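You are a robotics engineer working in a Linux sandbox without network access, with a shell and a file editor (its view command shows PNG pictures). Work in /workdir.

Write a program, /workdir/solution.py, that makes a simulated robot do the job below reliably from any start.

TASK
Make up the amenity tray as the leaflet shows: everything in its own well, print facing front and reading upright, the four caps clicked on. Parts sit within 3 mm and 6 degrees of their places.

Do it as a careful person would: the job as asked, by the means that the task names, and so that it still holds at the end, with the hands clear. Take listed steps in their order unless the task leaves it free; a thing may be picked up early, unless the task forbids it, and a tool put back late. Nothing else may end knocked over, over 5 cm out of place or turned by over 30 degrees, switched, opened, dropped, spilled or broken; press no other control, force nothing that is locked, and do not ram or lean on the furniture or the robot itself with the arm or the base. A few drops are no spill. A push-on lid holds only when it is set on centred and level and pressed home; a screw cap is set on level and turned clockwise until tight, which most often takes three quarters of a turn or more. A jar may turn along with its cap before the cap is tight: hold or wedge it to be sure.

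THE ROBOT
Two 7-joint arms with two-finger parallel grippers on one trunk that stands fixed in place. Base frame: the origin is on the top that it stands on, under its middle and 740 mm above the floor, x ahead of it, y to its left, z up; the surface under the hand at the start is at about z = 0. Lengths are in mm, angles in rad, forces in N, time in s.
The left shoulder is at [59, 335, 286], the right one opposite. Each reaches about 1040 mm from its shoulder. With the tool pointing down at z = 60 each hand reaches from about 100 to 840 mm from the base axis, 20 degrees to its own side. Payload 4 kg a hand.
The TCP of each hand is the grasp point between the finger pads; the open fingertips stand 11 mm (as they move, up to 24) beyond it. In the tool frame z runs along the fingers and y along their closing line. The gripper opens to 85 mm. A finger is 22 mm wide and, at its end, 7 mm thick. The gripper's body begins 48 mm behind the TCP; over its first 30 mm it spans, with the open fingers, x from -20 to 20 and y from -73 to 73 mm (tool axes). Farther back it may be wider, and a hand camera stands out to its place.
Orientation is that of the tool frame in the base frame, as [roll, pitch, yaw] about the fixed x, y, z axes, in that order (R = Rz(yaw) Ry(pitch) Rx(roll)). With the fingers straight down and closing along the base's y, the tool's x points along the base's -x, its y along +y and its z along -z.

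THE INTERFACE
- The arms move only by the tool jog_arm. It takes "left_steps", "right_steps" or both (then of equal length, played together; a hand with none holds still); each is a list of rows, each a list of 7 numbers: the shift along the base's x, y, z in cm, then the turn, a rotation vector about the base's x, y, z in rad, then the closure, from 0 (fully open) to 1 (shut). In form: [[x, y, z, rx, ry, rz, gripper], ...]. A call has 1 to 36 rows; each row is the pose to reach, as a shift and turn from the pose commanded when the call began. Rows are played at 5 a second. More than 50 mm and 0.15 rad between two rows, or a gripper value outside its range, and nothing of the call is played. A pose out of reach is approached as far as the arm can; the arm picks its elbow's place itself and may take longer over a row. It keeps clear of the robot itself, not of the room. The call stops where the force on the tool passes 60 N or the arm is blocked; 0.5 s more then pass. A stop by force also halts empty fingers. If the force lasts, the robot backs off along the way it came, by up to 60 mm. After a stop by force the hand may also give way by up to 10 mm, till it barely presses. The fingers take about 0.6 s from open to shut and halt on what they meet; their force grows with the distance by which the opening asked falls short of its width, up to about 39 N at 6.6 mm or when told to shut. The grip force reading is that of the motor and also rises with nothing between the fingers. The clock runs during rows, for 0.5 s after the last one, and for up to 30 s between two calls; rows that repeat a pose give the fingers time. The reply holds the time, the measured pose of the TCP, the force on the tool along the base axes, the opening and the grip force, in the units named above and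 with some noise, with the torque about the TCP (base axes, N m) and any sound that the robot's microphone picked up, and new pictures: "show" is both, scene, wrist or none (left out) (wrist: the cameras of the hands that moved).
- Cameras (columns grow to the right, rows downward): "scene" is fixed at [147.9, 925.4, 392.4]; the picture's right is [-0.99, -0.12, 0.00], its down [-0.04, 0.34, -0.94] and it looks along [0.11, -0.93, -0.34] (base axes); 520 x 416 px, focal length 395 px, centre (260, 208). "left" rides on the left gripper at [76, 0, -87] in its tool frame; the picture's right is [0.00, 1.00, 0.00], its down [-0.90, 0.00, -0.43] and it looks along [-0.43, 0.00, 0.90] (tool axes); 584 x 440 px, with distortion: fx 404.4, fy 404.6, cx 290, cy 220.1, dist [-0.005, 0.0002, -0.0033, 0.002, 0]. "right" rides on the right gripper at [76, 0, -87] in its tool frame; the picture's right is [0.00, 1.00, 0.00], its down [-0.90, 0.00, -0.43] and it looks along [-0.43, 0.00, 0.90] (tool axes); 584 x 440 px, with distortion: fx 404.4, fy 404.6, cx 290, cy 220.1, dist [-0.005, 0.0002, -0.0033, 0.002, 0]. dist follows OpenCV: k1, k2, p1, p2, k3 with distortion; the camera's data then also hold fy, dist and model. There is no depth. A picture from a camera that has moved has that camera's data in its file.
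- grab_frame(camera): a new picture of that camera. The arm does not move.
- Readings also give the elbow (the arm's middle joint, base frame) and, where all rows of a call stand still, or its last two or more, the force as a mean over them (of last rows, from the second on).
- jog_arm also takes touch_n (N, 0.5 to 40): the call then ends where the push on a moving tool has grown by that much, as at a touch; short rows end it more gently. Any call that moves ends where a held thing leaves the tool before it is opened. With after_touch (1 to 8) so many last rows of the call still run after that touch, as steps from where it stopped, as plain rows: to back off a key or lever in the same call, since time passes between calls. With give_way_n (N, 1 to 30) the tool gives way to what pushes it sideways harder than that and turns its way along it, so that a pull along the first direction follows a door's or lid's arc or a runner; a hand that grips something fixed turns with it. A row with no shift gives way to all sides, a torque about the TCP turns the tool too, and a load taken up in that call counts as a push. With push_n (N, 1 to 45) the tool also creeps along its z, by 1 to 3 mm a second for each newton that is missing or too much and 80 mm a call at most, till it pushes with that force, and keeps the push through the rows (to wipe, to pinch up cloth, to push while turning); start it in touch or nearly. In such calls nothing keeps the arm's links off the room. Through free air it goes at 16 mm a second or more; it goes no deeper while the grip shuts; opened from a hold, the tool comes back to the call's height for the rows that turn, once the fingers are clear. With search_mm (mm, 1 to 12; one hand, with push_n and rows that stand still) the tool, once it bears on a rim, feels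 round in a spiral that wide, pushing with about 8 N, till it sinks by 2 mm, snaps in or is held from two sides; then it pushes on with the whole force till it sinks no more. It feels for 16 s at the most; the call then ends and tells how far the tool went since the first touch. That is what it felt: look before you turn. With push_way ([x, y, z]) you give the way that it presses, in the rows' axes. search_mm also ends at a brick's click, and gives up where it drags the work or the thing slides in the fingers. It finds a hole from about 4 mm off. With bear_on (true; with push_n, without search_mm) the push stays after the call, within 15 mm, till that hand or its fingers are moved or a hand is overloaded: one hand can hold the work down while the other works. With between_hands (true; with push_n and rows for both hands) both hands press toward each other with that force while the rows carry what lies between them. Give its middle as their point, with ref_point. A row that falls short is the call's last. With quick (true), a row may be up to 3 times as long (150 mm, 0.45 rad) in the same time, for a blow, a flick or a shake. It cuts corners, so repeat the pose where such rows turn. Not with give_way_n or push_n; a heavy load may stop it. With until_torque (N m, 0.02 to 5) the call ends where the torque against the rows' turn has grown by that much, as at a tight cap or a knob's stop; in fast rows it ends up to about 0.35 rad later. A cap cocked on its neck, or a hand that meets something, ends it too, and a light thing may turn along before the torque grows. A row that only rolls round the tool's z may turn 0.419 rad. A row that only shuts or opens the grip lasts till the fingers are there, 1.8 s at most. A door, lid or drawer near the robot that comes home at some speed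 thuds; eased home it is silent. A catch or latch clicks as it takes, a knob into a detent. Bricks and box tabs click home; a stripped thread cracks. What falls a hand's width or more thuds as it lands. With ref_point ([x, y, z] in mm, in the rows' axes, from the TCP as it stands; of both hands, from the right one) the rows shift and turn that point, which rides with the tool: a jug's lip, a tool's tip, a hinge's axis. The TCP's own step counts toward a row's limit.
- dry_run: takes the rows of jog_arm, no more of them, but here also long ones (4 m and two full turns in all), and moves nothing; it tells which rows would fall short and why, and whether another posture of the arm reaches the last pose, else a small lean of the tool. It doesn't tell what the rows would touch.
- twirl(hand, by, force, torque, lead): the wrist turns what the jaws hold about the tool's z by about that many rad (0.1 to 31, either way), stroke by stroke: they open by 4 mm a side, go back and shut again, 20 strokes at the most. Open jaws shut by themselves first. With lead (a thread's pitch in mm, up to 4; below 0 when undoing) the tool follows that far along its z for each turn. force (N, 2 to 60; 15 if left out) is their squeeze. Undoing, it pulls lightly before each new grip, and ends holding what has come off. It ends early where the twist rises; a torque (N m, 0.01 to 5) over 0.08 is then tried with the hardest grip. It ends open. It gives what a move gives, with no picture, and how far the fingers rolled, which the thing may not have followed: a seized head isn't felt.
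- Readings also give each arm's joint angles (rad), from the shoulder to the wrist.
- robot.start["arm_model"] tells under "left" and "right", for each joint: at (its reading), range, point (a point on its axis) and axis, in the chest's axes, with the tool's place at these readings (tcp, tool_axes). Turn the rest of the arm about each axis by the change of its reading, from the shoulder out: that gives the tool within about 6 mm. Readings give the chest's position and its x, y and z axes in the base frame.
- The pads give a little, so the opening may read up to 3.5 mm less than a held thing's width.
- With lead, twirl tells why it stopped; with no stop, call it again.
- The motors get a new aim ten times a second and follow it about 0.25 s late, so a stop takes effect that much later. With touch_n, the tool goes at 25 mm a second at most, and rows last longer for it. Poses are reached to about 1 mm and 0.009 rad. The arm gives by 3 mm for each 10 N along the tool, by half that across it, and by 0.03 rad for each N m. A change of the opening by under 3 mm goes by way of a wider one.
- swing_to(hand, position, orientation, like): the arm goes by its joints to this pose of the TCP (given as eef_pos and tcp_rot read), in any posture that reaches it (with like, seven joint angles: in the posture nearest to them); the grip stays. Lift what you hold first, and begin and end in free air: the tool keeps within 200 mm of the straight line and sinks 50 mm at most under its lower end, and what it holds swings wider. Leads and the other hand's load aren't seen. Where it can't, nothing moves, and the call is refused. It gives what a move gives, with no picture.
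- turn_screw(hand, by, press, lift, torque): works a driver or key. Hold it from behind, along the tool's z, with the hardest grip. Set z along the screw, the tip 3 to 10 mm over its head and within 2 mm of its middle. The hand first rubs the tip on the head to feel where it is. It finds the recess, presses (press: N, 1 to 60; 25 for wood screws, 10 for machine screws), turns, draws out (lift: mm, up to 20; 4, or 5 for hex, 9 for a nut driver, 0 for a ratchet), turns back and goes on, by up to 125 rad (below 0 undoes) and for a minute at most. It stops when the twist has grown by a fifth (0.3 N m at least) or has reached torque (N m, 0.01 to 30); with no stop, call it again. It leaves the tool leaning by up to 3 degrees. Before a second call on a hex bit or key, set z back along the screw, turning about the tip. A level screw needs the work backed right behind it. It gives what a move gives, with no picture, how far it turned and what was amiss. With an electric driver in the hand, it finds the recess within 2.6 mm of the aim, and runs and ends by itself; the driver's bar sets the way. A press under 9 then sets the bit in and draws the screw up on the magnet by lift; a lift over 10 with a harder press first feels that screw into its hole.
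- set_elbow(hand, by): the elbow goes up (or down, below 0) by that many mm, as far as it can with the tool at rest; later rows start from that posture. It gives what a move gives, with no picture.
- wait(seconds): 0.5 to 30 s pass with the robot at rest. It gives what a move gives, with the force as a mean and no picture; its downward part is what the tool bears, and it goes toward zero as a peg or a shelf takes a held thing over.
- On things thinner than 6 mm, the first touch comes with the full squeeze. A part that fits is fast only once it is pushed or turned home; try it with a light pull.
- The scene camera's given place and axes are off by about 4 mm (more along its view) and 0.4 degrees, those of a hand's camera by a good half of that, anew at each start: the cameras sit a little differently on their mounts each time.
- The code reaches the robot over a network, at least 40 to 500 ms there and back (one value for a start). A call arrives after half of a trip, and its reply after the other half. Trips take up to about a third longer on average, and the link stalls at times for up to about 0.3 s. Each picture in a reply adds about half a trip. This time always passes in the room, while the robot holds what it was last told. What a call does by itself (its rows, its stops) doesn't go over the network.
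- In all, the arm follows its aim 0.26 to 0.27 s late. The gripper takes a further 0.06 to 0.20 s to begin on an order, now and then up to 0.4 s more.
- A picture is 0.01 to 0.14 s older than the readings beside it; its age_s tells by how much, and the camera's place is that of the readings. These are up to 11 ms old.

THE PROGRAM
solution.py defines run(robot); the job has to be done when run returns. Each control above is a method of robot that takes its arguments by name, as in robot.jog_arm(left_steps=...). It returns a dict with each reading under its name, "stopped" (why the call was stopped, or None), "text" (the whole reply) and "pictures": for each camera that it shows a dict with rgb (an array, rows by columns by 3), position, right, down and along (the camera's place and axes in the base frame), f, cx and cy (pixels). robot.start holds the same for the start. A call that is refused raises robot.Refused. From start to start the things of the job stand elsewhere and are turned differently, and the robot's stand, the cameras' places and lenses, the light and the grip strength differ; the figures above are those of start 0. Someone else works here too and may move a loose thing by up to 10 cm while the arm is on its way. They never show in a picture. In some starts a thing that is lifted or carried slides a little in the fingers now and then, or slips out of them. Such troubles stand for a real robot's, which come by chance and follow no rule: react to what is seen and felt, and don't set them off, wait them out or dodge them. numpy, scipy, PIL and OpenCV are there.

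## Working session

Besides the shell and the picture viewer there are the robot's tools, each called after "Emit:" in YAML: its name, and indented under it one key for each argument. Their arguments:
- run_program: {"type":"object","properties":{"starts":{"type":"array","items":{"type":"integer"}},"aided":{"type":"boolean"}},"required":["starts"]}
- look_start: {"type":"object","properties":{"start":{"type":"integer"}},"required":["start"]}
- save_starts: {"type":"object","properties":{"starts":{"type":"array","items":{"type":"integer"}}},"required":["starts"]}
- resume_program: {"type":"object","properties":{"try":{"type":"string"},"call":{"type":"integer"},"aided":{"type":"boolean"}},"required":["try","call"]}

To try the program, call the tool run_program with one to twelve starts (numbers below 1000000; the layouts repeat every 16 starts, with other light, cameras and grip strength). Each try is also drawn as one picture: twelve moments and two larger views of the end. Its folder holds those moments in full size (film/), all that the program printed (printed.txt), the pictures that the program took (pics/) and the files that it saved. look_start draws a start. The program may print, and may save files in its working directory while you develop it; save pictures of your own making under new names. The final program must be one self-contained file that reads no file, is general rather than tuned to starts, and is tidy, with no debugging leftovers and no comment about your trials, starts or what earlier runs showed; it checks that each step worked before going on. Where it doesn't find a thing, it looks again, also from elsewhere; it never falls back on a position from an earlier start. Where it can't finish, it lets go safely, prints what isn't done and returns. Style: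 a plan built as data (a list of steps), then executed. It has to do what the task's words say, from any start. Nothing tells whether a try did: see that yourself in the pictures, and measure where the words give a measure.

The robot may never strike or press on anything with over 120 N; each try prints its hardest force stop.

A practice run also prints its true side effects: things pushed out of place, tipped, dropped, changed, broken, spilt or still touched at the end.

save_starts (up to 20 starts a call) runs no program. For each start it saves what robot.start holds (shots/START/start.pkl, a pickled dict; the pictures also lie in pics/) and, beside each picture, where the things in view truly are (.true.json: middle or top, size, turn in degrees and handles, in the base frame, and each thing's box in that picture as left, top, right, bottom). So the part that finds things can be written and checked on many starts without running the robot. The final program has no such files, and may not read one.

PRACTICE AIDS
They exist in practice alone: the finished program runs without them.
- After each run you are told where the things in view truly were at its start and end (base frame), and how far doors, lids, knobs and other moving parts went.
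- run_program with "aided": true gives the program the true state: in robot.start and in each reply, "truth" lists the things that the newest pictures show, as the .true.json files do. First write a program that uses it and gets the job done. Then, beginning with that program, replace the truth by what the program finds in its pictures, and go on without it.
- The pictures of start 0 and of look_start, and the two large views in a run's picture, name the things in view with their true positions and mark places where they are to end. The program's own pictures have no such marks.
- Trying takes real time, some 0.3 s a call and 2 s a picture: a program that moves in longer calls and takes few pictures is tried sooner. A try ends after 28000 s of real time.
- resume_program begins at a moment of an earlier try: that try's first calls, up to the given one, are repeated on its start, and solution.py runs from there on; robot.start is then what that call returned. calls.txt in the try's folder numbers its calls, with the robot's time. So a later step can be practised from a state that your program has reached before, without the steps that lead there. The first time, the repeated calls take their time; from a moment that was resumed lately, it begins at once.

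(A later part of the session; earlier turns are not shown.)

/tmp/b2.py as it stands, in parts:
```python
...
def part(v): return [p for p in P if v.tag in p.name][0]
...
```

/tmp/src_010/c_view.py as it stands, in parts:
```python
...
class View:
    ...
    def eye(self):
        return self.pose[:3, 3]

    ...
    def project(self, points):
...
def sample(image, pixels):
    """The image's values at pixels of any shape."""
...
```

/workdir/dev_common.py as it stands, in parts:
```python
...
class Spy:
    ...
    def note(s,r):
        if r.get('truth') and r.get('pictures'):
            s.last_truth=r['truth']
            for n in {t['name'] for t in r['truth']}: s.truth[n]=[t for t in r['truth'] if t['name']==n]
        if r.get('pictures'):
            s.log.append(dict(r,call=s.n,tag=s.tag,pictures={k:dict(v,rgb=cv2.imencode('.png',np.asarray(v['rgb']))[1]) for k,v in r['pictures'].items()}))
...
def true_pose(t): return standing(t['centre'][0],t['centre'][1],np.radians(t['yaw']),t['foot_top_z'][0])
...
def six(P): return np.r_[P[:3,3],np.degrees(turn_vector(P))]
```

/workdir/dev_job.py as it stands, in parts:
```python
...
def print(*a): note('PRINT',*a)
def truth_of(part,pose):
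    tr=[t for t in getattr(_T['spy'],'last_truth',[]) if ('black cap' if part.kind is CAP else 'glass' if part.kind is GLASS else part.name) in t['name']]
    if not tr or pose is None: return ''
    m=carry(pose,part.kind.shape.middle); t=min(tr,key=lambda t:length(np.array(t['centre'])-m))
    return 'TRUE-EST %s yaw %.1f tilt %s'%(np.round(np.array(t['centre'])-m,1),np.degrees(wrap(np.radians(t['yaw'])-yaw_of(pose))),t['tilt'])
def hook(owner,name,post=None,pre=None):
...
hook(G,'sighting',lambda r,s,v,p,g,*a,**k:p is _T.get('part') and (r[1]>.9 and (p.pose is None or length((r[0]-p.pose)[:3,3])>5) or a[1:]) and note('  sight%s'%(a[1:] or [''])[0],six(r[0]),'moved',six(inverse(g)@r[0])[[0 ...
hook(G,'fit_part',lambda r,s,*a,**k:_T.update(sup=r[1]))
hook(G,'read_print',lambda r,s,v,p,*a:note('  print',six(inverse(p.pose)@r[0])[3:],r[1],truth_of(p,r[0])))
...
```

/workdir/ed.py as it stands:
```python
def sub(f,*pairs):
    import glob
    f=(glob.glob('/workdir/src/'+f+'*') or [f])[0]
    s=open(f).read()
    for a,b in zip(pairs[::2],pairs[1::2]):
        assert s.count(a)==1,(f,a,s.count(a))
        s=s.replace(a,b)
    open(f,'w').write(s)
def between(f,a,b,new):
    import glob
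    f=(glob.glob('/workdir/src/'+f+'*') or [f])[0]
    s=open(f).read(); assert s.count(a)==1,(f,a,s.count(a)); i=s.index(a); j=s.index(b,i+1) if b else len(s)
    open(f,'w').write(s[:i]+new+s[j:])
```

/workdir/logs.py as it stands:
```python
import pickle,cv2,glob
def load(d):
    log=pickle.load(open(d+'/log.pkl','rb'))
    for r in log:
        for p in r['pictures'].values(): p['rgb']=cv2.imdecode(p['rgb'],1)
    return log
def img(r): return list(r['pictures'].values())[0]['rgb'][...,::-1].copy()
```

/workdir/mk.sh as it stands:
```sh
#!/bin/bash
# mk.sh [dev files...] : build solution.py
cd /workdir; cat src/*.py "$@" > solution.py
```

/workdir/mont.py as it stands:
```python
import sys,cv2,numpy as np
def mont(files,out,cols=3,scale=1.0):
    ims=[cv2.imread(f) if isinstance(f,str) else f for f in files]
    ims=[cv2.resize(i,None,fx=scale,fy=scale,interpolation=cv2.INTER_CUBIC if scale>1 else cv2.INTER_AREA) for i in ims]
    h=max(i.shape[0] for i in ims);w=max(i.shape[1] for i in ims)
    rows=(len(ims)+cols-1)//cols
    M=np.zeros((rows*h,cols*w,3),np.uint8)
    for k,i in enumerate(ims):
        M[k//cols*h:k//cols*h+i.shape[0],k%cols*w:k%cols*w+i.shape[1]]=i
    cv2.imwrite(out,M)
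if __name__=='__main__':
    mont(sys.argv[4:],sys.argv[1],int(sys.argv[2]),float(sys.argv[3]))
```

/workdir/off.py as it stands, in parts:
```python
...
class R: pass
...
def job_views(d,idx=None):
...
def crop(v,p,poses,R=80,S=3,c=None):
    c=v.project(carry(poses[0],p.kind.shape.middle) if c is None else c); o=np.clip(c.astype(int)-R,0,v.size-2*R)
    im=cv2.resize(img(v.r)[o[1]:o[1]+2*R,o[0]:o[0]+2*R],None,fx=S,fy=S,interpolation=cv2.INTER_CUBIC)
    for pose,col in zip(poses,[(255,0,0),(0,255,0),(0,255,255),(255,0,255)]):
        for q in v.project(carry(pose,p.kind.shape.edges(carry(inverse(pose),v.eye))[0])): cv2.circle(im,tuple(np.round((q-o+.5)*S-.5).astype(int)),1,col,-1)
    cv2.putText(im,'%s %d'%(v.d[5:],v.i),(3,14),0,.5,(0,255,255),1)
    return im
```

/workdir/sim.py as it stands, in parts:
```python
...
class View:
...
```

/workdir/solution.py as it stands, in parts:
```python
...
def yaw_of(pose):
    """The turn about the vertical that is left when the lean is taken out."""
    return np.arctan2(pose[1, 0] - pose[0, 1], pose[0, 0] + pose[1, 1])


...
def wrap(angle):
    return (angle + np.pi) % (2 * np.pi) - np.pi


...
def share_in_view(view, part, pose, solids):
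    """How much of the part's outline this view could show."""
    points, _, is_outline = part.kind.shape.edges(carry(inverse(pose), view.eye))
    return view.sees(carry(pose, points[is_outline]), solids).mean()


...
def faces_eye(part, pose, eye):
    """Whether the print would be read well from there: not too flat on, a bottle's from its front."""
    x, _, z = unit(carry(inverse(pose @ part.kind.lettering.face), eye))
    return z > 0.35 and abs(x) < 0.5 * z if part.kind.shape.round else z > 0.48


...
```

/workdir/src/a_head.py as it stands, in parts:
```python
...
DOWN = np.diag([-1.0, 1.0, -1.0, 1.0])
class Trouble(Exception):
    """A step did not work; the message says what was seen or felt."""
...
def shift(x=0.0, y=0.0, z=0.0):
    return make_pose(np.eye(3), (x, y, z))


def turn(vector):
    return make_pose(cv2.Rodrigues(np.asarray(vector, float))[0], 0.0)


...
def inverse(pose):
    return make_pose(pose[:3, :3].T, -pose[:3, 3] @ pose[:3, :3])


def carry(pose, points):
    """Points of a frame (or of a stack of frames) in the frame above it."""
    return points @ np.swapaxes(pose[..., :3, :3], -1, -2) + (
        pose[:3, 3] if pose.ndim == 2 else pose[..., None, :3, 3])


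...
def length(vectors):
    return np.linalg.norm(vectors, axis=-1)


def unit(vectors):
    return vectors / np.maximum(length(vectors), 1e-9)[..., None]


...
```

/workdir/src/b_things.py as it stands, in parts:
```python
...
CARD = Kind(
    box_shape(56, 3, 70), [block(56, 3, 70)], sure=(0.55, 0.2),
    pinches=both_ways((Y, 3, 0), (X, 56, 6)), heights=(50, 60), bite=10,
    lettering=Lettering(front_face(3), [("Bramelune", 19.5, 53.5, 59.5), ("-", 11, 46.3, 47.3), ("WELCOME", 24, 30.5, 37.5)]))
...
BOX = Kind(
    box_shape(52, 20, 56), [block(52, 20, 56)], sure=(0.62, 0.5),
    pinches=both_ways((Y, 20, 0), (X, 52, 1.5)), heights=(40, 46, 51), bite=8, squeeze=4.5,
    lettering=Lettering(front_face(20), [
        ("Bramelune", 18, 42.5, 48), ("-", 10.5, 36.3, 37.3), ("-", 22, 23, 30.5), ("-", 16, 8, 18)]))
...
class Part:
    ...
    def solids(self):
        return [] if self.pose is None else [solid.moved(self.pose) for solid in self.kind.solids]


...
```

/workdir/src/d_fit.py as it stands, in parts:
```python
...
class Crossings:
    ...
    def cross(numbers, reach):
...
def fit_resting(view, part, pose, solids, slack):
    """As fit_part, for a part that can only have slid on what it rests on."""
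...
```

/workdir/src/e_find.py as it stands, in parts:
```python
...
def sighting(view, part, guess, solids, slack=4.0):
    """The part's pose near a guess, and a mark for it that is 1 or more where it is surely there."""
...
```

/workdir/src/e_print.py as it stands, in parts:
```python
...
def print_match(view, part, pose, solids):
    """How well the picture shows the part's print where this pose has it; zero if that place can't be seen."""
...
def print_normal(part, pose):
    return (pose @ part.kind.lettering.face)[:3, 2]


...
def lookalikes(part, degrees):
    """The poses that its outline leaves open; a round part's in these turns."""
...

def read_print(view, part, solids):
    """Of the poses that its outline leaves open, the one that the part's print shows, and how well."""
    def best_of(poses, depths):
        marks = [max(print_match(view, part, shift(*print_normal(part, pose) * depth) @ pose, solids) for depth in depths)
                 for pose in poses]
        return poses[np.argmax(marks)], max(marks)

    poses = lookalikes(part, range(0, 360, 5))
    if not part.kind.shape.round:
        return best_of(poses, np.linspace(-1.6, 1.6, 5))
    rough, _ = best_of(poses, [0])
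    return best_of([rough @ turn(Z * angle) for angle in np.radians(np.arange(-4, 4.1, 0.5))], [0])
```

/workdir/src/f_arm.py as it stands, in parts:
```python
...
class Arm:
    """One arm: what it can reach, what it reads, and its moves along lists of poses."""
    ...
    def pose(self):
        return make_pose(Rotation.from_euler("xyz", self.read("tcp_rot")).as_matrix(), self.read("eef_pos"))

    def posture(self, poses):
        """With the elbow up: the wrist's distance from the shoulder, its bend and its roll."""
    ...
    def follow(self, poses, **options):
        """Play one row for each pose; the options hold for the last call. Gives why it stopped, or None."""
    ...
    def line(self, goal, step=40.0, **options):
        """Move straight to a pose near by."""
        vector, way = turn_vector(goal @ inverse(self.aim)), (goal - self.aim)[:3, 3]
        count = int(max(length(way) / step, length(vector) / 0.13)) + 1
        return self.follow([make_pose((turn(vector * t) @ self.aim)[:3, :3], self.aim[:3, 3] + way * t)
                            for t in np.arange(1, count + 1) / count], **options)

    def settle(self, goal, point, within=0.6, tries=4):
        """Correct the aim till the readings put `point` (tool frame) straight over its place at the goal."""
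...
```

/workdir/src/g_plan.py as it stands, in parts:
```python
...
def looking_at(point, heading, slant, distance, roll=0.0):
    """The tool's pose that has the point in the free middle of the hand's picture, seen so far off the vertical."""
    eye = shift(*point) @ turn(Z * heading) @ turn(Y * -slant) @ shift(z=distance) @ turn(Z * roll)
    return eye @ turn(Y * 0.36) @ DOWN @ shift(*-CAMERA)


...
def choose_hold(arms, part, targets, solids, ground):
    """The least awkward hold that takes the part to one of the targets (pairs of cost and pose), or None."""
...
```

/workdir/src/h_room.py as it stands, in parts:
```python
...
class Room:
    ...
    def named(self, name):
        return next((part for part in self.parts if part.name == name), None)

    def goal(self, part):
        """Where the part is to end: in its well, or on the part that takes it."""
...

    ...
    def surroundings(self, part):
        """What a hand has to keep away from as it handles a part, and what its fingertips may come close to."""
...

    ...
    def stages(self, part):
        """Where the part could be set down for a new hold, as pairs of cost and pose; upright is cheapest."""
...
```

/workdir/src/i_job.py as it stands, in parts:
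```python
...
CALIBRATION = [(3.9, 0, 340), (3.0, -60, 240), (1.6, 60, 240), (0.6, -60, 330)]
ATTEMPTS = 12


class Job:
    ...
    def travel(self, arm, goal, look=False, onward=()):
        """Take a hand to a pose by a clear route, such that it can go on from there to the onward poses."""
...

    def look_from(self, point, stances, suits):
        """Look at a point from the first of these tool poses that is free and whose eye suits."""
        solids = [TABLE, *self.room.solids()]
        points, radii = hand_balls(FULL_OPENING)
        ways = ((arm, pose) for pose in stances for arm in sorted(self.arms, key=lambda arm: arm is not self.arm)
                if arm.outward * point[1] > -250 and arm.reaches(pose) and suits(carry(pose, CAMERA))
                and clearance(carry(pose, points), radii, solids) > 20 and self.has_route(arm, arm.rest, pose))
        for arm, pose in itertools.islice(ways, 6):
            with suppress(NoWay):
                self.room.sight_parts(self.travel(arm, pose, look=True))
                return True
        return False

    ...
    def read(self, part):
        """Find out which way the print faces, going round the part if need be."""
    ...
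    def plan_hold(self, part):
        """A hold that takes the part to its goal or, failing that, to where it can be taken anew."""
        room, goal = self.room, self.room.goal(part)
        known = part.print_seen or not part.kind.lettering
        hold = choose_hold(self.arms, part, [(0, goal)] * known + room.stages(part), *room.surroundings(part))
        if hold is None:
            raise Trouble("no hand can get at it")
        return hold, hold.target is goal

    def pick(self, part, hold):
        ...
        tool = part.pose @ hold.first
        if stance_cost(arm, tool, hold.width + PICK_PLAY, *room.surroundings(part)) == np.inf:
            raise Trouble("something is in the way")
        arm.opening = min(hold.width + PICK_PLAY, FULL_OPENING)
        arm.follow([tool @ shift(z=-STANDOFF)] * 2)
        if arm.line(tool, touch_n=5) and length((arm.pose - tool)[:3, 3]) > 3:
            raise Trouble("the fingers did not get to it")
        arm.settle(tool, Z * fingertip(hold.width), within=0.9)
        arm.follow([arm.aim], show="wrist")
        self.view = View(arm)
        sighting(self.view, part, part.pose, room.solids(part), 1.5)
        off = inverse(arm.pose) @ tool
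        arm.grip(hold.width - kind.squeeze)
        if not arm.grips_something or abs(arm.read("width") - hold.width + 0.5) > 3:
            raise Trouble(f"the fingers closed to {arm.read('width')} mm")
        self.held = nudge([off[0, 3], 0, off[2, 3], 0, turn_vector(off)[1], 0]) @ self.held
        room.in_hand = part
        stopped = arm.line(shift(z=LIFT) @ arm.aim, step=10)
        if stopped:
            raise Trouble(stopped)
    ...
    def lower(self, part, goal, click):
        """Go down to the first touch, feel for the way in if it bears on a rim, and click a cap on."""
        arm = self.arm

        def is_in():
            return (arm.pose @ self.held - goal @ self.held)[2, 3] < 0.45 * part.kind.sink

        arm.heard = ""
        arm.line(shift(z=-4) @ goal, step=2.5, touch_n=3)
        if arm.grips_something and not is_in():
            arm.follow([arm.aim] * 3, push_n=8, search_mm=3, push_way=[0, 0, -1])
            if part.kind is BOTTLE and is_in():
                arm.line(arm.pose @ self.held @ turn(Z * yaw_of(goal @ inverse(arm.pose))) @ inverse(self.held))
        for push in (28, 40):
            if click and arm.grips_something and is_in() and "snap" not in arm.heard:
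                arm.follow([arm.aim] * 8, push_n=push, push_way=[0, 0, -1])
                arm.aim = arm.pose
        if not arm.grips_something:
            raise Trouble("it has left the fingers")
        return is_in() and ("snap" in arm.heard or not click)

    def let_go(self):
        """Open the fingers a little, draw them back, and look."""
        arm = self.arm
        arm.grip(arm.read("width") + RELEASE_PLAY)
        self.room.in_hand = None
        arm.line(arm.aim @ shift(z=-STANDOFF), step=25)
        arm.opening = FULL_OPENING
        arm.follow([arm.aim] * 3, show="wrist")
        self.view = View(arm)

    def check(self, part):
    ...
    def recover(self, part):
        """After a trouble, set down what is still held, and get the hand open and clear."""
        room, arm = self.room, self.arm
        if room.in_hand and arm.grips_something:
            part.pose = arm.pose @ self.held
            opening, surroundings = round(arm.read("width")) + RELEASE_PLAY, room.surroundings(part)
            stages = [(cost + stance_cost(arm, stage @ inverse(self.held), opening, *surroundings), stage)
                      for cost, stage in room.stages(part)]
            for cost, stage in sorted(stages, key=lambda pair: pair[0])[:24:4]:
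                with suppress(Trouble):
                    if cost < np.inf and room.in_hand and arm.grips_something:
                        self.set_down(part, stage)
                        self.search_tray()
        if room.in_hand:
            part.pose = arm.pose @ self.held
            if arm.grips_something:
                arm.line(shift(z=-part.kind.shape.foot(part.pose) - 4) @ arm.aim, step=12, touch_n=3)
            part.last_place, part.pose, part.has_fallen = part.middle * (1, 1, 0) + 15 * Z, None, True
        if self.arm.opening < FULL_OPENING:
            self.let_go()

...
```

```bash
cd /workdir && cat > /tmp/a.py <<'E'
exec(open('/workdir/off.py').read())
ims=[img(v.r) for v in job_views('runs/011_start5',[114,117]).values()]+[img(v.r) for v in job_views('runs/011_start14',[109,110]).values()]
cv2.imwrite('v/a.png',np.vstack([np.hstack(ims[:2]),np.hstack(ims[2:])]))
E
python3 /tmp/a.py
```

```text
(no output)
```

View /workdir/v/a.png

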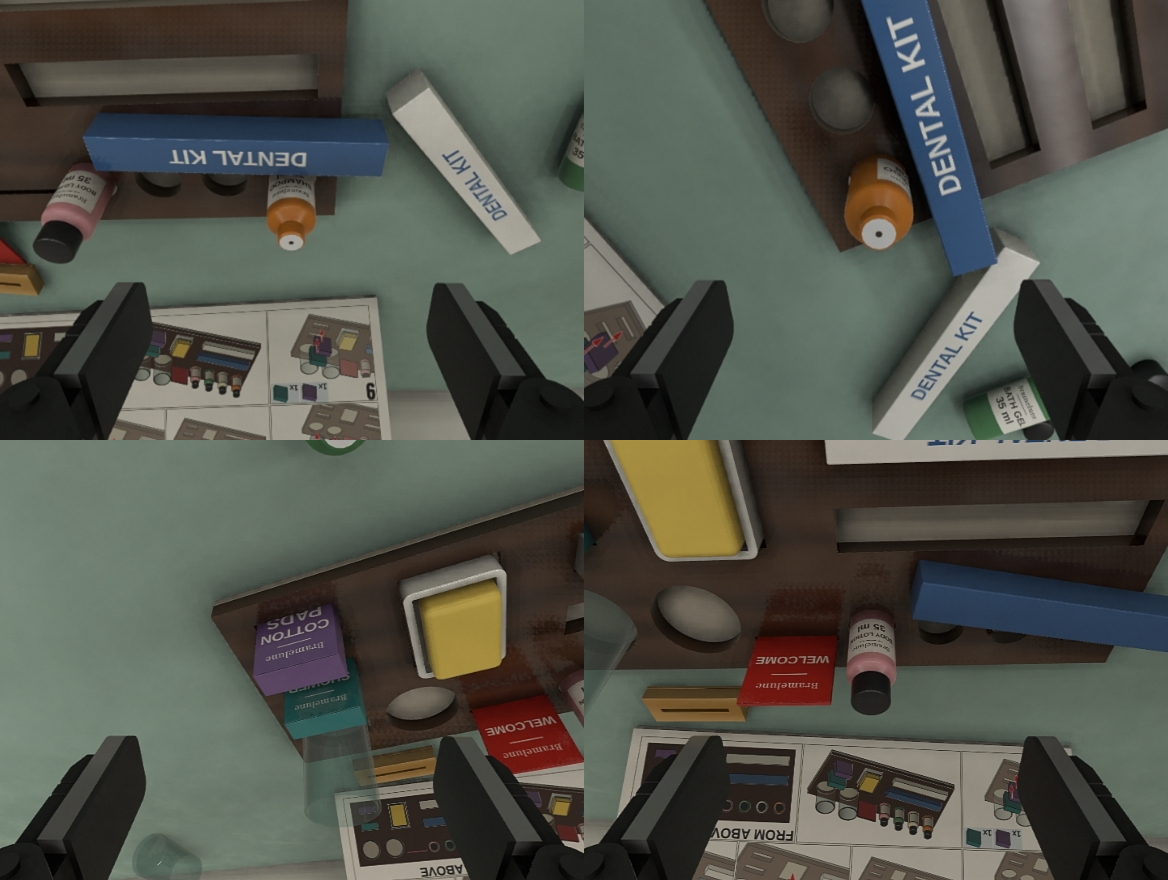

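```bash
cd /workdir && cat > /tmp/a.py <<'E'
exec(open('/workdir/off.py').read())
vs=job_views('runs/011_start14',[110,111,112]); ims=[]
for v in vs.values():
    p=v.room.named('body lotion'); p.pose=v.room.goal(p); p.pose,m=sighting(v,p,p.pose,v.room.solids(p),1.)
    print(v.i,unit(carry(inverse(p.pose@p.kind.lettering.face),v.eye)),length(v.eye-p.middle),[round(print_match(v,p,p.pose@turn(Z*np.radians(a)),v.room.solids(p)),2) for a in range(-10,11,2)])
    print('  dz',[round(print_match(v,p,p.pose@shift(z=a),v.room.solids(p)),2) for a in range(-5,6,1)])
    ims.append(crop(v,p,[p.pose],60,3))
    s=sample(v.rgb,v.project(carry(p.pose,p.kind.lettering.spots)))[::-1,:,::-1].astype(np.uint8); ims.append(cv2.resize(s,None,fx=5,fy=5))
ims.append(cv2.resize(np.dstack([np.clip(128-p.kind.lettering.ink[::-1]*300,0,255).astype(np.uint8)]*3),None,fx=5,fy=5))
mont(ims,'v/a.png',4)
E
python3 /tmp/a.py
```

```text
110 [-0.01  0.76  0.65] 254.29880475350438 [np.float64(-0.3), np.float64(-0.3), np.float64(-0.31), np.float64(-0.32), np.float64(-0.32), np.float64(-0.32), np.float64(-0.31), np.float64(-0.3), np.float64(-0.3), np.float64(-0.29), np.float64(-0.29)]
  dz [np.float64(0.28), np.float64(-0.03), np.float64(-0.33), np.float64(-0.49), np.float64(-0.5), np.float64(-0.32), np.float64(0.15), np.float64(0.67), np.float64(0.76), np.float64(0.32), np.float64(-0.23)]
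111 [0.09 0.76 0.65] 254.01514616376997 [np.float64(0.15), np.float64(0.17), np.float64(0.18), np.float64(0.19), np.float64(0.19), np.float64(0.2), np.float64(0.2), np.float64(0.2), np.float64(0.2), np.float64(0.19), np.float64(0.19)]
  dz [np.float64(-0.05), np.float64(-0.35), np.float64(-0.51), np.float64(-0.52), np.float64(-0.31), np.float64(0.2), np.float64(0.7), np.float64(0.75), np.float64(0.3), np.float64(-0.25), np.float64(-0.57)]
112 [-0.11  0.76  0.64] 253.251740885386 [np.float64(0.08), np.float64(0.09), np.float64(0.09), np.float64(0.09), np.float64(0.1), np.float64(0.1), np.float64(0.1), np.float64(0.1), np.float64(0.09), np.float64(0.09), np.float64(0.08)]
  dz [np.float64(0.01), np.float64(-0.3), np.float64(-0.47), np.float64(-0.52), np.float64(-0.37), np.float64(0.1), np.float64(0.64), np.float64(0.79), np.float64(0.38), np.float64(-0.17), np.float64(-0.51)]
```

View /workdir/v/a.png

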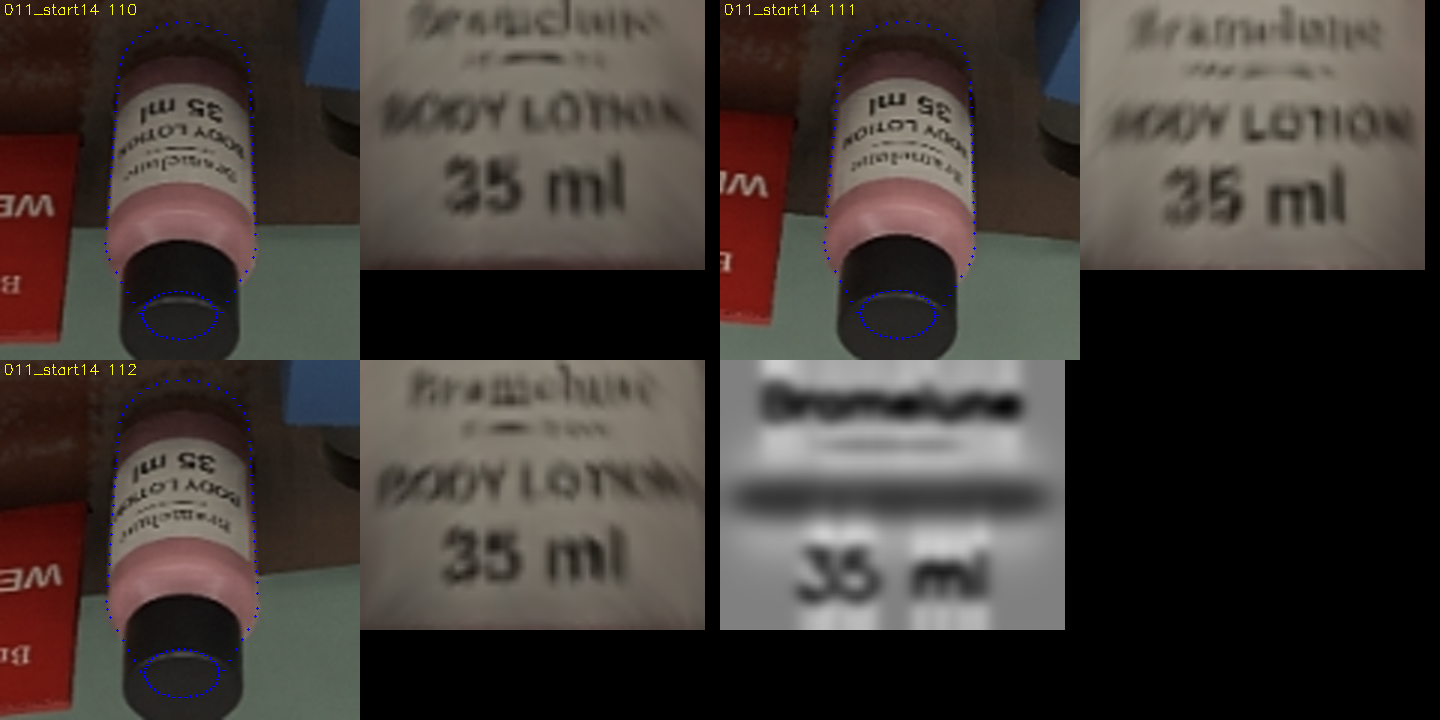

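```bash
cd /workdir && cat > /tmp/b.py <<'E'
import glob,re,sys
from collections import defaultdict
A=defaultdict(list);B=defaultdict(list);C=defaultdict(list);W=defaultdict(list)
for d in sorted(glob.glob('runs/'+sys.argv[1]+'_*')):
    L=open(d+'/trace.txt').read().split('\n')
    for i,l in enumerate(L):
        if '=====' in l: part=l.split('===== ')[1].split(' t=')[0]; k='cap' if part.startswith('cap') else part.split()[-1]; k='bottle' if k in('shampoo','conditioner','gel','lotion') else k
        if 'sight1.5' in l: A[k].append((float(l.split('mark ')[1][:4]),float(l.split('sup ')[1][:4])))
        if 'sight1.0' in l: C[k].append((float(l.split('mark ')[1][:4])))
        if ' load ' in l: B[k].append(float(l.split('sup ')[1][:4])); W[k].append(float(l.split(' w ')[1][:4]))
for k in A: print(k,'preclose',sorted(A[k])[:5],'load',sorted(B[k])[:6],'check',sorted(C[k])[:5],'w',sorted(set(W[k])) if k in('box','kit') else '')
E
python3 /tmp/b.py 011; cat > /tmp/a.py <<'E'
exec(open('/workdir/off.py').read())
import pickle
D=[]
for d in sorted(glob.glob('runs/01[01]*')):
    log=pickle.load(open(d+'/log.pkl','rb')); R.start=log[0]
    for r in log[1:]:
        a=Arm(R,list(r['pictures'])[0]); a.reply=r; D.append((a.posture(a.pose)[0],a.read('joint angles')[3],d[5:],r['call']))
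print(sorted(D)[:12]); print([ (j['range']) for j in log[0]['arm_model']['left']['joints']] if 'joints' in log[0]['arm_model']['left'] else log[0]['arm_model']['left'])
E
python3 /tmp/a.py | sed 's/np.float64//g' | cut -c1-1200
```

```text
bottle preclose [(0.77, 0.54), (0.89, 0.63), (0.92, 0.65), (0.93, 0.65), (0.98, 0.69)] load [0.68, 0.68, 0.69, 0.71, 0.71, 0.72] check [1.0, 1.21, 1.23, 1.24, 1.24] w 
cap preclose [(0.0, 0.0), (0.0, 0.04), (1.01, 0.91), (1.02, 0.92), (1.03, 0.93)] load [0.59, 0.59, 0.61, 0.75, 0.89, 0.95] check [1.06, 1.08, 1.09, 1.11, 1.11] w 
card preclose [(1.7, 0.94), (1.74, 0.96), (1.75, 0.96), (1.75, 0.96), (1.77, 0.97)] load [0.89, 0.91, 0.92] check [1.03, 1.78, 1.82] w 
glass preclose [(0.91, 0.8), (0.92, 0.81), (0.95, 0.83), (1.02, 0.89), (1.07, 0.94)] load [0.63, 0.68, 0.71, 0.81, 0.84, 0.85] check [0.93, 0.99, 1.01, 1.04, 1.04] w 
kit preclose [(0.14, 0.83), (1.46, 0.73), (1.58, 0.79), (1.62, 0.81), (1.69, 0.84)] load [0.76, 0.81, 0.86, 0.89, 1.0] check [1.83, 2.0, 2.0, 2.0] w [23.3, 23.4, 23.7, 23.8]
dish preclose [(1.05, 0.64), (1.07, 0.7), (1.36, 0.68), (1.47, 0.73), (1.53, 0.77)] load [0.49, 0.59, 0.61, 0.68, 0.74, 0.74] check [1.95, 1.97] w 
soap preclose [(1.72, 0.95), (1.82, 1.0)] load [0.95] check [1.79] w 
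box preclose [(1.36, 0.84), (1.39, 0.86), (1.52, 0.94), (1.53, 0.95), (1.53, 0.95)] load [0.45, 0.51, 0.55, 0.8, 0.88, 0.94] check [0.58, 0.64, 0.69, 1.41, 1.51] w [19.5, 19.7, 51.2, 51.3, 51.6]
[((252.84264009531077), 2.48, '011_start15', 336), ((255.58407745806275), 2.475, '011_start9', 425), ((255.6516586918147), 2.484, '011_start15', 159), ((257.6203178348229), 2.463, '011_start15', 196), ((258.86332452999164), 2.457, '010_start0', 461), ((261.8488261899127), 2.463, '010_start8', 343), ((263.3548910131524), 2.442, '010_start6', 363), ((265.6548697126248), 2.443, '011_start13', 379), ((266.1266335392593), 2.443, '010_start7', 360), ((266.25619570887056), 2.457, '011_start14', 185), ((268.4867023934888), 2.423, '011_start11', 233), ((268.6371685148527), 2.435, '010_start4', 310)]
{'at': [0.03718, 0.30316, -0.53267, 1.56399, 0.15725, 1.31737, 2.55202], 'range': [[-3.05433, 3.05433], [-2.19911, 2.19911], [-3.05433, 3.05433], [0.03491, 2.53073], [-3.05433, 3.05433], [-2.04204, 2.04204], [-3.05433, 3.05433]], 'point': [[60.0, 330.0, -128.3], [60.2, 335.4, 0.0], [123.2, 339.4, 200.8], [182.6, 331.7, 402.6], [347.1, 214.2, 351.3], [432.3, 157.0, 324.8], [432.2, 156.9, 157.3]], 'axis': [[0.0, 0.0, -1.0], [0.0372, 0.9993, 0.0], [0.2983, -0.0111, 0.9544], [0.5163, 0.8429, -0.1516], [0.8048, -0.538, -0.2506], [0.5558, 0.8313, 0.0], [0.0001, -0.0001, -1.0]], 'slides': [False, False, False, False, False, False, False], 'tcp': [432.2, 156.9, 15.3], 'tool_axes': [[-1.0, -0.0004, -0.0001], [-0.0004, 1.0, -0.0001], [0.0001, -0.0001, -1.0]]}
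```

```bash
cd /workdir && cat > /tmp/a.py <<'E'
exec(open('/workdir/off.py').read())
vs=job_views('runs/011_start10',[14,15,16])
v=vs[15]; a=v.arm; print(a.side,six(v.room.tray))
for heading, along, distance in CALIBRATION:
    P=looking_at(carry(v.room.tray,np.array([along*a.outward,0,18])),heading*a.outward,.36,distance); print(six(P@DOWN),a.posture(P))
log=pickle.load(open('runs/011_start10/log.pkl','rb')); print(log[-1]['text'][:900])
E
python3 /tmp/a.py | sed 's/np.float64//g'; grep -h "dry no" runs/011_start10/trace.txt | tail -1; grep -n "sight1.5.*mark 0.14" runs/011*/trace.txt | cut -c1-200
```

```text
left [ 298.82 -291.35    0.     -0.     -0.   -105.78]
[ 330.6  -261.25  249.2     0.      0.   -136.55] ((705.0972529270483), (1.635197005650699), (-1.8999879356064373))
[ 323.59 -234.82  155.62    0.     -0.    171.89] ((648.5241631985086), (1.27633702050848), (-0.9925580204518227))
[ 282.76 -357.63  155.62    0.      0.     91.67] ((744.6758105424226), (1.8137059094184604), (0.28407460302597154))
[ 281.91 -256.34  239.85    0.     -0.     34.38] ((679.9929606592201), (1.5143051227430644), (1.3326090030708364))
clock: 105.2
left_eef_pos: [284.0, -349.0, 156.5]
left_tcp_rot: [-3.138, -0.007, -1.539]
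left_contact_force: [0.3, -0.2, -0.3]
left_torque: [0.02, 0.0, -0.02]
left_width: 85.1
left_finger_force: 0.0
left_joint angles: [1.246, 1.314, -0.384, 0.04, 0.382, 1.784, 0.279]
left_elbow: [194.3, -56.0, 395.0]
left hand out of reach, approached as far as the arm can: row 26 (row 26: joint 4 at its end (1 is at the shoulder); short by 7.0 mm and 0.0 rad)
right_eef_pos: [329.9, -599.8, 329.8]
right_tcp_rot: [3.141, -0.003, 1.244]
right_contact_force: [0.1, 0.1, -1.0]
right_torque: [-0.03, 0.02, 0.02]
right_width: 85.0
right_finger_force: 0.0
right_joint angles: [-0.812, 0.176, -0.026, 1.588, 0.002, 1.379, 2.03]
right_elbow: [107.9, -384.8, 698.4]
left joints allow a turn about the tool's z of: [2.793, -3.316]
chest position: [0.1, 0.2, 286.0]
chest axes: [[1.0, 0.0, 0.0], [0.0, 1.0, 0.0], [0.0, 0.0,
  57  15   dry no [-0.67, 0.168, 0.117, 1.597, -0.014, 1.377, 2.028] joint 4 at its end (1 is at the shoulder); short by 7.0 mm and 0.0 rad; no clear posture reaches the last pose from here; it does with the tool turned by [-0.175, -0.192, 0.0] rad about the base axes)
runs/011_start14/trace.txt:116: 265  78   sight1.5 [178.86 434.18   0.     0.     0.   161.34] moved [0.82 0.16 0.01] mark 0.14 sup 0.83 TRUE-EST [ 1.1 -1.2  0. ] yaw -0.3 tilt 0
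```

```bash
cd /workdir && grep -h LANDED runs/011*/trace.txt | sed "s/.*'name': //; s/'size': \[[^]]*\], //; s/\.0//g; s/'//g" | sort | cut -c1-120; grep -n "left the tool" runs/0[01]*/trace.txt | sed 's/  */ /g' | cut -c1-200
```

```text
blue dental kit, centre: [287, 38, 23], yaw: -150, tilt: 11, foot_top_z: [0, 46]}
blue dental kit, centre: [299, 168, 23], yaw: -132, tilt: 94, foot_top_z: [0, 46]}
blue dental kit, centre: [346, 93, 35], yaw: -93, tilt: 18, foot_top_z: [18, 52]}
blue dental kit, centre: [373, 62, 30], yaw: -96, tilt: 90, foot_top_z: [18, 42]}
blue dental kit, centre: [422, 98, 34], yaw: 15, tilt: 15, foot_top_z: [0, 69]}
blue dental kit, centre: [431, 152, 12], yaw: -88, tilt: 90, foot_top_z: [0, 24]}
china soap dish, centre: [219, -196, 31], yaw: -131, tilt: 0, foot_top_z: [18, 44]}
china soap dish, centre: [220, -310, 46], yaw: -69, tilt: 90, foot_top_z: [18, 74]}
china soap dish, centre: [291, -335, 13], yaw: -15, tilt: 0, foot_top_z: [0, 26]}
cotton pads box, centre: [210, -227, 21], yaw: -90, tilt: 63, foot_top_z: [0, 43]}
cotton pads box, centre: [380, -218, 26], yaw: -9, tilt: 90, foot_top_z: [0, 52]}
little bath gel bottle, centre: [171, -193, 36], yaw: 85, tilt: 0, foot_top_z: [0, 72]}
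little bath gel bottle, centre: [353, 315, 15], yaw: 95, tilt: 90, foot_top_z: [-6, 36]}
little bath gel bottle, centre: [413, -29, 15], yaw: -60, tilt: 90, foot_top_z: [-5, 35]}
little bath gel bottle, centre: [415, 321, 36], yaw: -147, tilt: 0, foot_top_z: [0, 72]}
little black cap, centre: [277, 301, 8], yaw: 82, tilt: 0, foot_top_z: [0, 15]}
little black cap, centre: [277, 301, 8], yaw: 82, tilt: 0, foot_top_z: [0, 15]}
little black cap, centre: [303, 0, 14], yaw: -120, tilt: 0, foot_top_z: [6, 21]}
little black cap, centre: [303, 0, 14], yaw: -120, tilt: 0, foot_top_z: [6, 21]}
little black cap, centre: [303, 0, 14], yaw: -120, tilt: 0, foot_top_z: [6, 21]}
little black cap, centre: [346, 32, 8], yaw: 92, tilt: 0, foot_top_z: [0, 15]}
little black cap, centre: [386, 367, 8], yaw: -74, tilt: 180, foot_top_z: [0, 15]}
little black cap, centre: [386, 367, 8], yaw: -74, tilt: 180, foot_top_z: [0, 15]}
little black cap, centre: [386, 367, 8], yaw: -74, tilt: 180, foot_top_z: [0, 15]}
little conditioner bottle, centre: [213, 475, 15], yaw: 136, tilt: 90, foot_top_z: [-2, 33]}
little conditioner bottle, centre: [371, 279, 15], yaw: -88, tilt: 90, foot_top_z: [-4, 34]}
little conditioner bottle, centre: [448, -220, 36], yaw: -171, tilt: 0, foot_top_z: [0, 72]}
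little shampoo bottle, centre: [135, 99, 15], yaw: 139, tilt: 90, foot_top_z: [-6, 36]}
little shampoo bottle, centre: [315, 288, 20], yaw: -5, tilt: 81, foot_top_z: [-1, 41]}
shower cap box, centre: [135, -429, 28], yaw: -109, tilt: 0, foot_top_z: [0, 56]}
shower cap box, centre: [420, -589, 26], yaw: 115, tilt: 90, foot_top_z: [0, 52]}
tooth glass, centre: [296, -446, 28], yaw: -98, tilt: 90, foot_top_z: [-3, 59]}
tooth glass, centre: [439, -588, 27], yaw: 80, tilt: 90, foot_top_z: [-5, 60]}
tooth glass, centre: [499, -337, 28], yaw: -123, tilt: 90, foot_top_z: [-7, 62]}
tooth glass, centre: [541, -469, 28], yaw: 52, tilt: 90, foot_top_z: [-11, 66]}
tooth glass, centre: [654, -515, 28], yaw: -83, tilt: 90, foot_top_z: [-6, 61]}
welcome card, centre: [370, -316, 14], yaw: -91, tilt: 70, foot_top_z: [0, 27]}
welcome card, centre: [398, -143, 2], yaw: -101, tilt: 90, foot_top_z: [0, 3]}
welcome card, centre: [447, -148, 11], yaw: -98, tilt: 75, foot_top_z: [0, 23]}
welcome card, centre: [450, -269, 10], yaw: -80, tilt: 104, foot_top_z: [0, 20]}
white dental kit, centre: [306, 299, 13], yaw: 89, tilt: 180, foot_top_z: [0, 26]}
white dental kit, centre: [372, 160, 13], yaw: -76, tilt: 0, foot_top_z: [0, 26]}
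white dental kit, centre: [384, 243, 13], yaw: -139, tilt: 0, foot_top_z: [0, 26]}
yellow soap, centre: [239, -285, 11], yaw: -43, tilt: 0, foot_top_z: [0, 22]}
runs/009_start0/trace.txt:102: 251 58 move {'show': 'wrist'} [127.73 64.31 100.8 -0.07 0.05 152.73] w 0.00 the held thing left the tool; the commanded p {'clock': 385.0}
runs/009_start0/trace.txt:103: 251 58 PRINT welcome card: stopped in row 7 (right hand): the held thing left the tool; the commanded pose is now the measured one
runs/010_start0/trace.txt:190: 337 72 move {'show': 'wrist'} [-150.24 -0.6 161.18 31.54 -32.04 70.72] w 0.00 the held thing left the tool; the commanded p {'clock': 554.8, 'heard': 'thud'}
runs/010_start0/trace.txt:191: 337 72 PRINT white dental kit: stopped in row 24 (left hand): the held thing left the tool; the commanded pose is now the measured one
```

```bash
cd /workdir && cp -r src /tmp/src_011 && cat > /tmp/e.py <<'E'
exec(open('/workdir/ed.py').read())
between('e_print','def read_print','', '''def read_print(view, part, solids):
    """Of the poses that its outline leaves open, the one that the part's print shows, and how well."""
    def best_of(poses, offsets):
        trials = list(itertools.product(poses, offsets))
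        marks = [print_match(view, part, pose @ shift(*offset), solids) for pose, offset in trials]
        return *trials[np.argmax(marks)], max(marks)

    poses = lookalikes(part, range(0, 360, 6))
    if not part.kind.shape.round:
        return best_of(poses, np.outer(np.linspace(-1.6, 1.6, 5), print_normal(part, np.eye(4))))[::2]
    pose, offset, _ = best_of(poses, np.outer(np.linspace(-2.6, 2.6, 5), Z))
    poses = [pose @ turn(Z * angle) for angle in np.radians(np.arange(-5, 5.1, 0.5))]
    return best_of(poses, offset + np.outer((-0.5, 0, 0.5), Z))[::2]


''')
sub('i_job',
'''        known = part.print_seen or not part.kind.lettering
        hold = choose_hold(self.arms, part, [(0, goal)] * known + room.stages(part), *room.surroundings(part))
''','''        direct = [(0, goal)] if part.print_seen or not part.kind.lettering else []
        hold = choose_hold(self.arms, part, direct + room.stages(part), *room.surroundings(part))
''',
'''            with suppress(NoWay):
                yield self.travel(''','''            with suppress(Trouble):
                yield self.travel(''',
'''            with suppress(NoWay):
                views.append(self.travel(arm, looking_at(point, heading * arm.outward, 0.36, distance), look=True))
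''','''            stances = (looking_at(point + Y * arm.outward * nearer, heading * arm.outward, 0.36, distance)
                       for nearer in range(0, 200, 40))
            with suppress(Trouble, StopIteration):
                views.append(self.travel(arm, next(filter(arm.reaches, stances)), look=True))
''',
'''        arm.follow([arm.aim], show="wrist")
        self.view = View(arm)
        sighting(self.view, part, part.pose, room.solids(part), 1.5)
''','''        if fit_resting(self.picture(), part, part.pose, room.solids(part), 1.5)[1] < 0.3:
            raise Trouble("it is not between the fingers")
''',
'''        arm.follow([arm.aim] * 3, show="wrist")
        self.view = View(arm)
''','''        self.picture(rows=3)
''',
'''    def look_from(self''','''    def picture(self, rows=1):
        self.arm.follow([self.arm.aim] * rows, show="wrist")
        self.view = View(self.arm)
        return self.view

    def look_from(self''',
'''        arm.line(shift(z=-4) @ goal, step=2.5, touch_n=3)
        if arm.grips_something and not is_in():
''','''        arm.line(shift(z=-4) @ goal, step=2.5, touch_n=3)
        would_tip = part.kind in (BOX, CARD) and arm.opening > 40  # pinched by its edges, it can't be rubbed about
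        for ahead, aside in PECKS if would_tip else ():
            if arm.grips_something and not is_in():
                beside = shift(*(np.cross(goal[:3, 1], Z) * ahead + goal[:3, 1] * aside)) @ goal
                arm.line(shift(z=5) @ arm.pose)
                arm.settle(shift(z=(arm.aim - goal)[2, 3]) @ beside, self.held[:3, 3], within=0.4)
                arm.line(shift(z=-4) @ beside, step=2.5, touch_n=3)
        if arm.grips_something and not is_in() and not would_tip:
''',
'''ATTEMPTS = 12
''','''# Where else a part is tried when it has come down on a rim: across the closing line and along it.
PECKS = [(1.3, 0), (-1.3, 0), (0, 1.2), (0, -1.2), (2.5, 0), (-2.5, 0), (1.2, 1.1), (-1.2, -1.1), (1.2, -1.1), (-1.2, 1.1)]
ATTEMPTS = 12
''')
E
python3 /tmp/e.py; sed -n '/def lower/,/def let_go/p' src/i_job.py
```

```text
    def lower(self, part, goal, click):
        """Go down to the first touch, feel for the way in if it bears on a rim, and click a cap on."""
        arm = self.arm

        def is_in():
            return (arm.pose @ self.held - goal @ self.held)[2, 3] < 0.45 * part.kind.sink

        arm.heard = ""
        arm.line(shift(z=-4) @ goal, step=2.5, touch_n=3)
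        would_tip = part.kind in (BOX, CARD) and arm.opening > 40  # pinched by its edges, it can't be rubbed about
        for ahead, aside in PECKS if would_tip else ():
            if arm.grips_something and not is_in():
                beside = shift(*(np.cross(goal[:3, 1], Z) * ahead + goal[:3, 1] * aside)) @ goal
                arm.line(shift(z=5) @ arm.pose)
                arm.settle(shift(z=(arm.aim - goal)[2, 3]) @ beside, self.held[:3, 3], within=0.4)
                arm.line(shift(z=-4) @ beside, step=2.5, touch_n=3)
        if arm.grips_something and not is_in() and not would_tip:
            arm.follow([arm.aim] * 3, push_n=8, search_mm=3, push_way=[0, 0, -1])
            if part.kind is BOTTLE and is_in():
                arm.line(arm.pose @ self.held @ turn(Z * yaw_of(goal @ inverse(arm.pose))) @ inverse(self.held))
        for push in (28, 40):
            if click and arm.grips_something and is_in() and "snap" not in arm.heard:
                arm.follow([arm.aim] * 8, push_n=push, push_way=[0, 0, -1])
                arm.aim = arm.pose
        if not arm.grips_something:
            raise Trouble("it has left the fingers")
        return is_in() and ("snap" in arm.heard or not click)

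    def let_go(self):
```

```bash
cd /workdir && cat > /tmp/e.py <<'E'
exec(open('/workdir/ed.py').read())
sub('/workdir/dev_job.py',"hook(G,'fit_part',","hook(G,'fit_resting',lambda r,s,v,p,g,so,sl:sl==1.5 and note('  sight1.5 moved',six(inverse(g)@r[0])[[0,1,5]],'mark 0.00 sup',r[1],truth_of(p,r[0])))\nhook(G,'fit_part',")
E
python3 /tmp/e.py; ./mk.sh dev_common.py dev_job.py; python3 -c "import ast;ast.parse(open('solution.py').read())"; cat > /tmp/a.py <<'E'
exec(open('/workdir/off.py').read())
E=[];F=[]
for d in sorted(glob.glob('runs/011*')):
  vs=job_views(d,lambda r:r['tag'] in('shampoo','conditioner','bath gel','body lotion') and not r.get('in_hand'))
  for v in vs.values():
    p=v.room.named(v.tag); T=[t for t in v.truth if p.name in t['name'] and t['tilt']<2]
    if not T or v.opening<80: continue
    T=true_pose(T[0])
    if share_in_view(v,p,T,[])<.9 or length(v.eye-T[:3,3])>400: continue
    p.pose,m=sighting(v,p,T,v.room.solids(p),1.5); t=time.time(); q,k=read_print(v,p,v.room.solids(p)); t=time.time()-t
    e=np.degrees(wrap(yaw_of(q)-yaw_of(T)))
    if faces_eye(p,T,v.eye): E.append((round(k,2),round(e,1)))
    elif faces_eye(p,q,v.eye): F.append((round(k,2),round(e,1)))
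E=np.array(sorted(E)); print(len(E),E[:10].tolist(),np.std(E[E[:,0]>.4,1].clip(-5,5)),np.median(E[:,1]),np.sort(np.abs(E[:,1]))[-12:],np.array(sorted(F))[-8:].tolist(),t)
E
python3 /tmp/a.py
```

```text
67 [[0.67, 2.0], [0.68, 1.5], [0.68, 1.5], [0.79, 0.5], [0.8, 0.0], [0.81, 0.0], [0.81, 0.5], [0.81, 1.0], [0.82, -0.5], [0.82, -0.5]] 0.754949510659133 0.0 [1.  1.  1.  1.  1.5 1.5 1.5 1.5 1.5 1.5 2.  2.5] [[0.01, 125.0], [0.03, 146.0], [0.05, -135.0], [0.29, -84.5]] 0.9867556095123291
```

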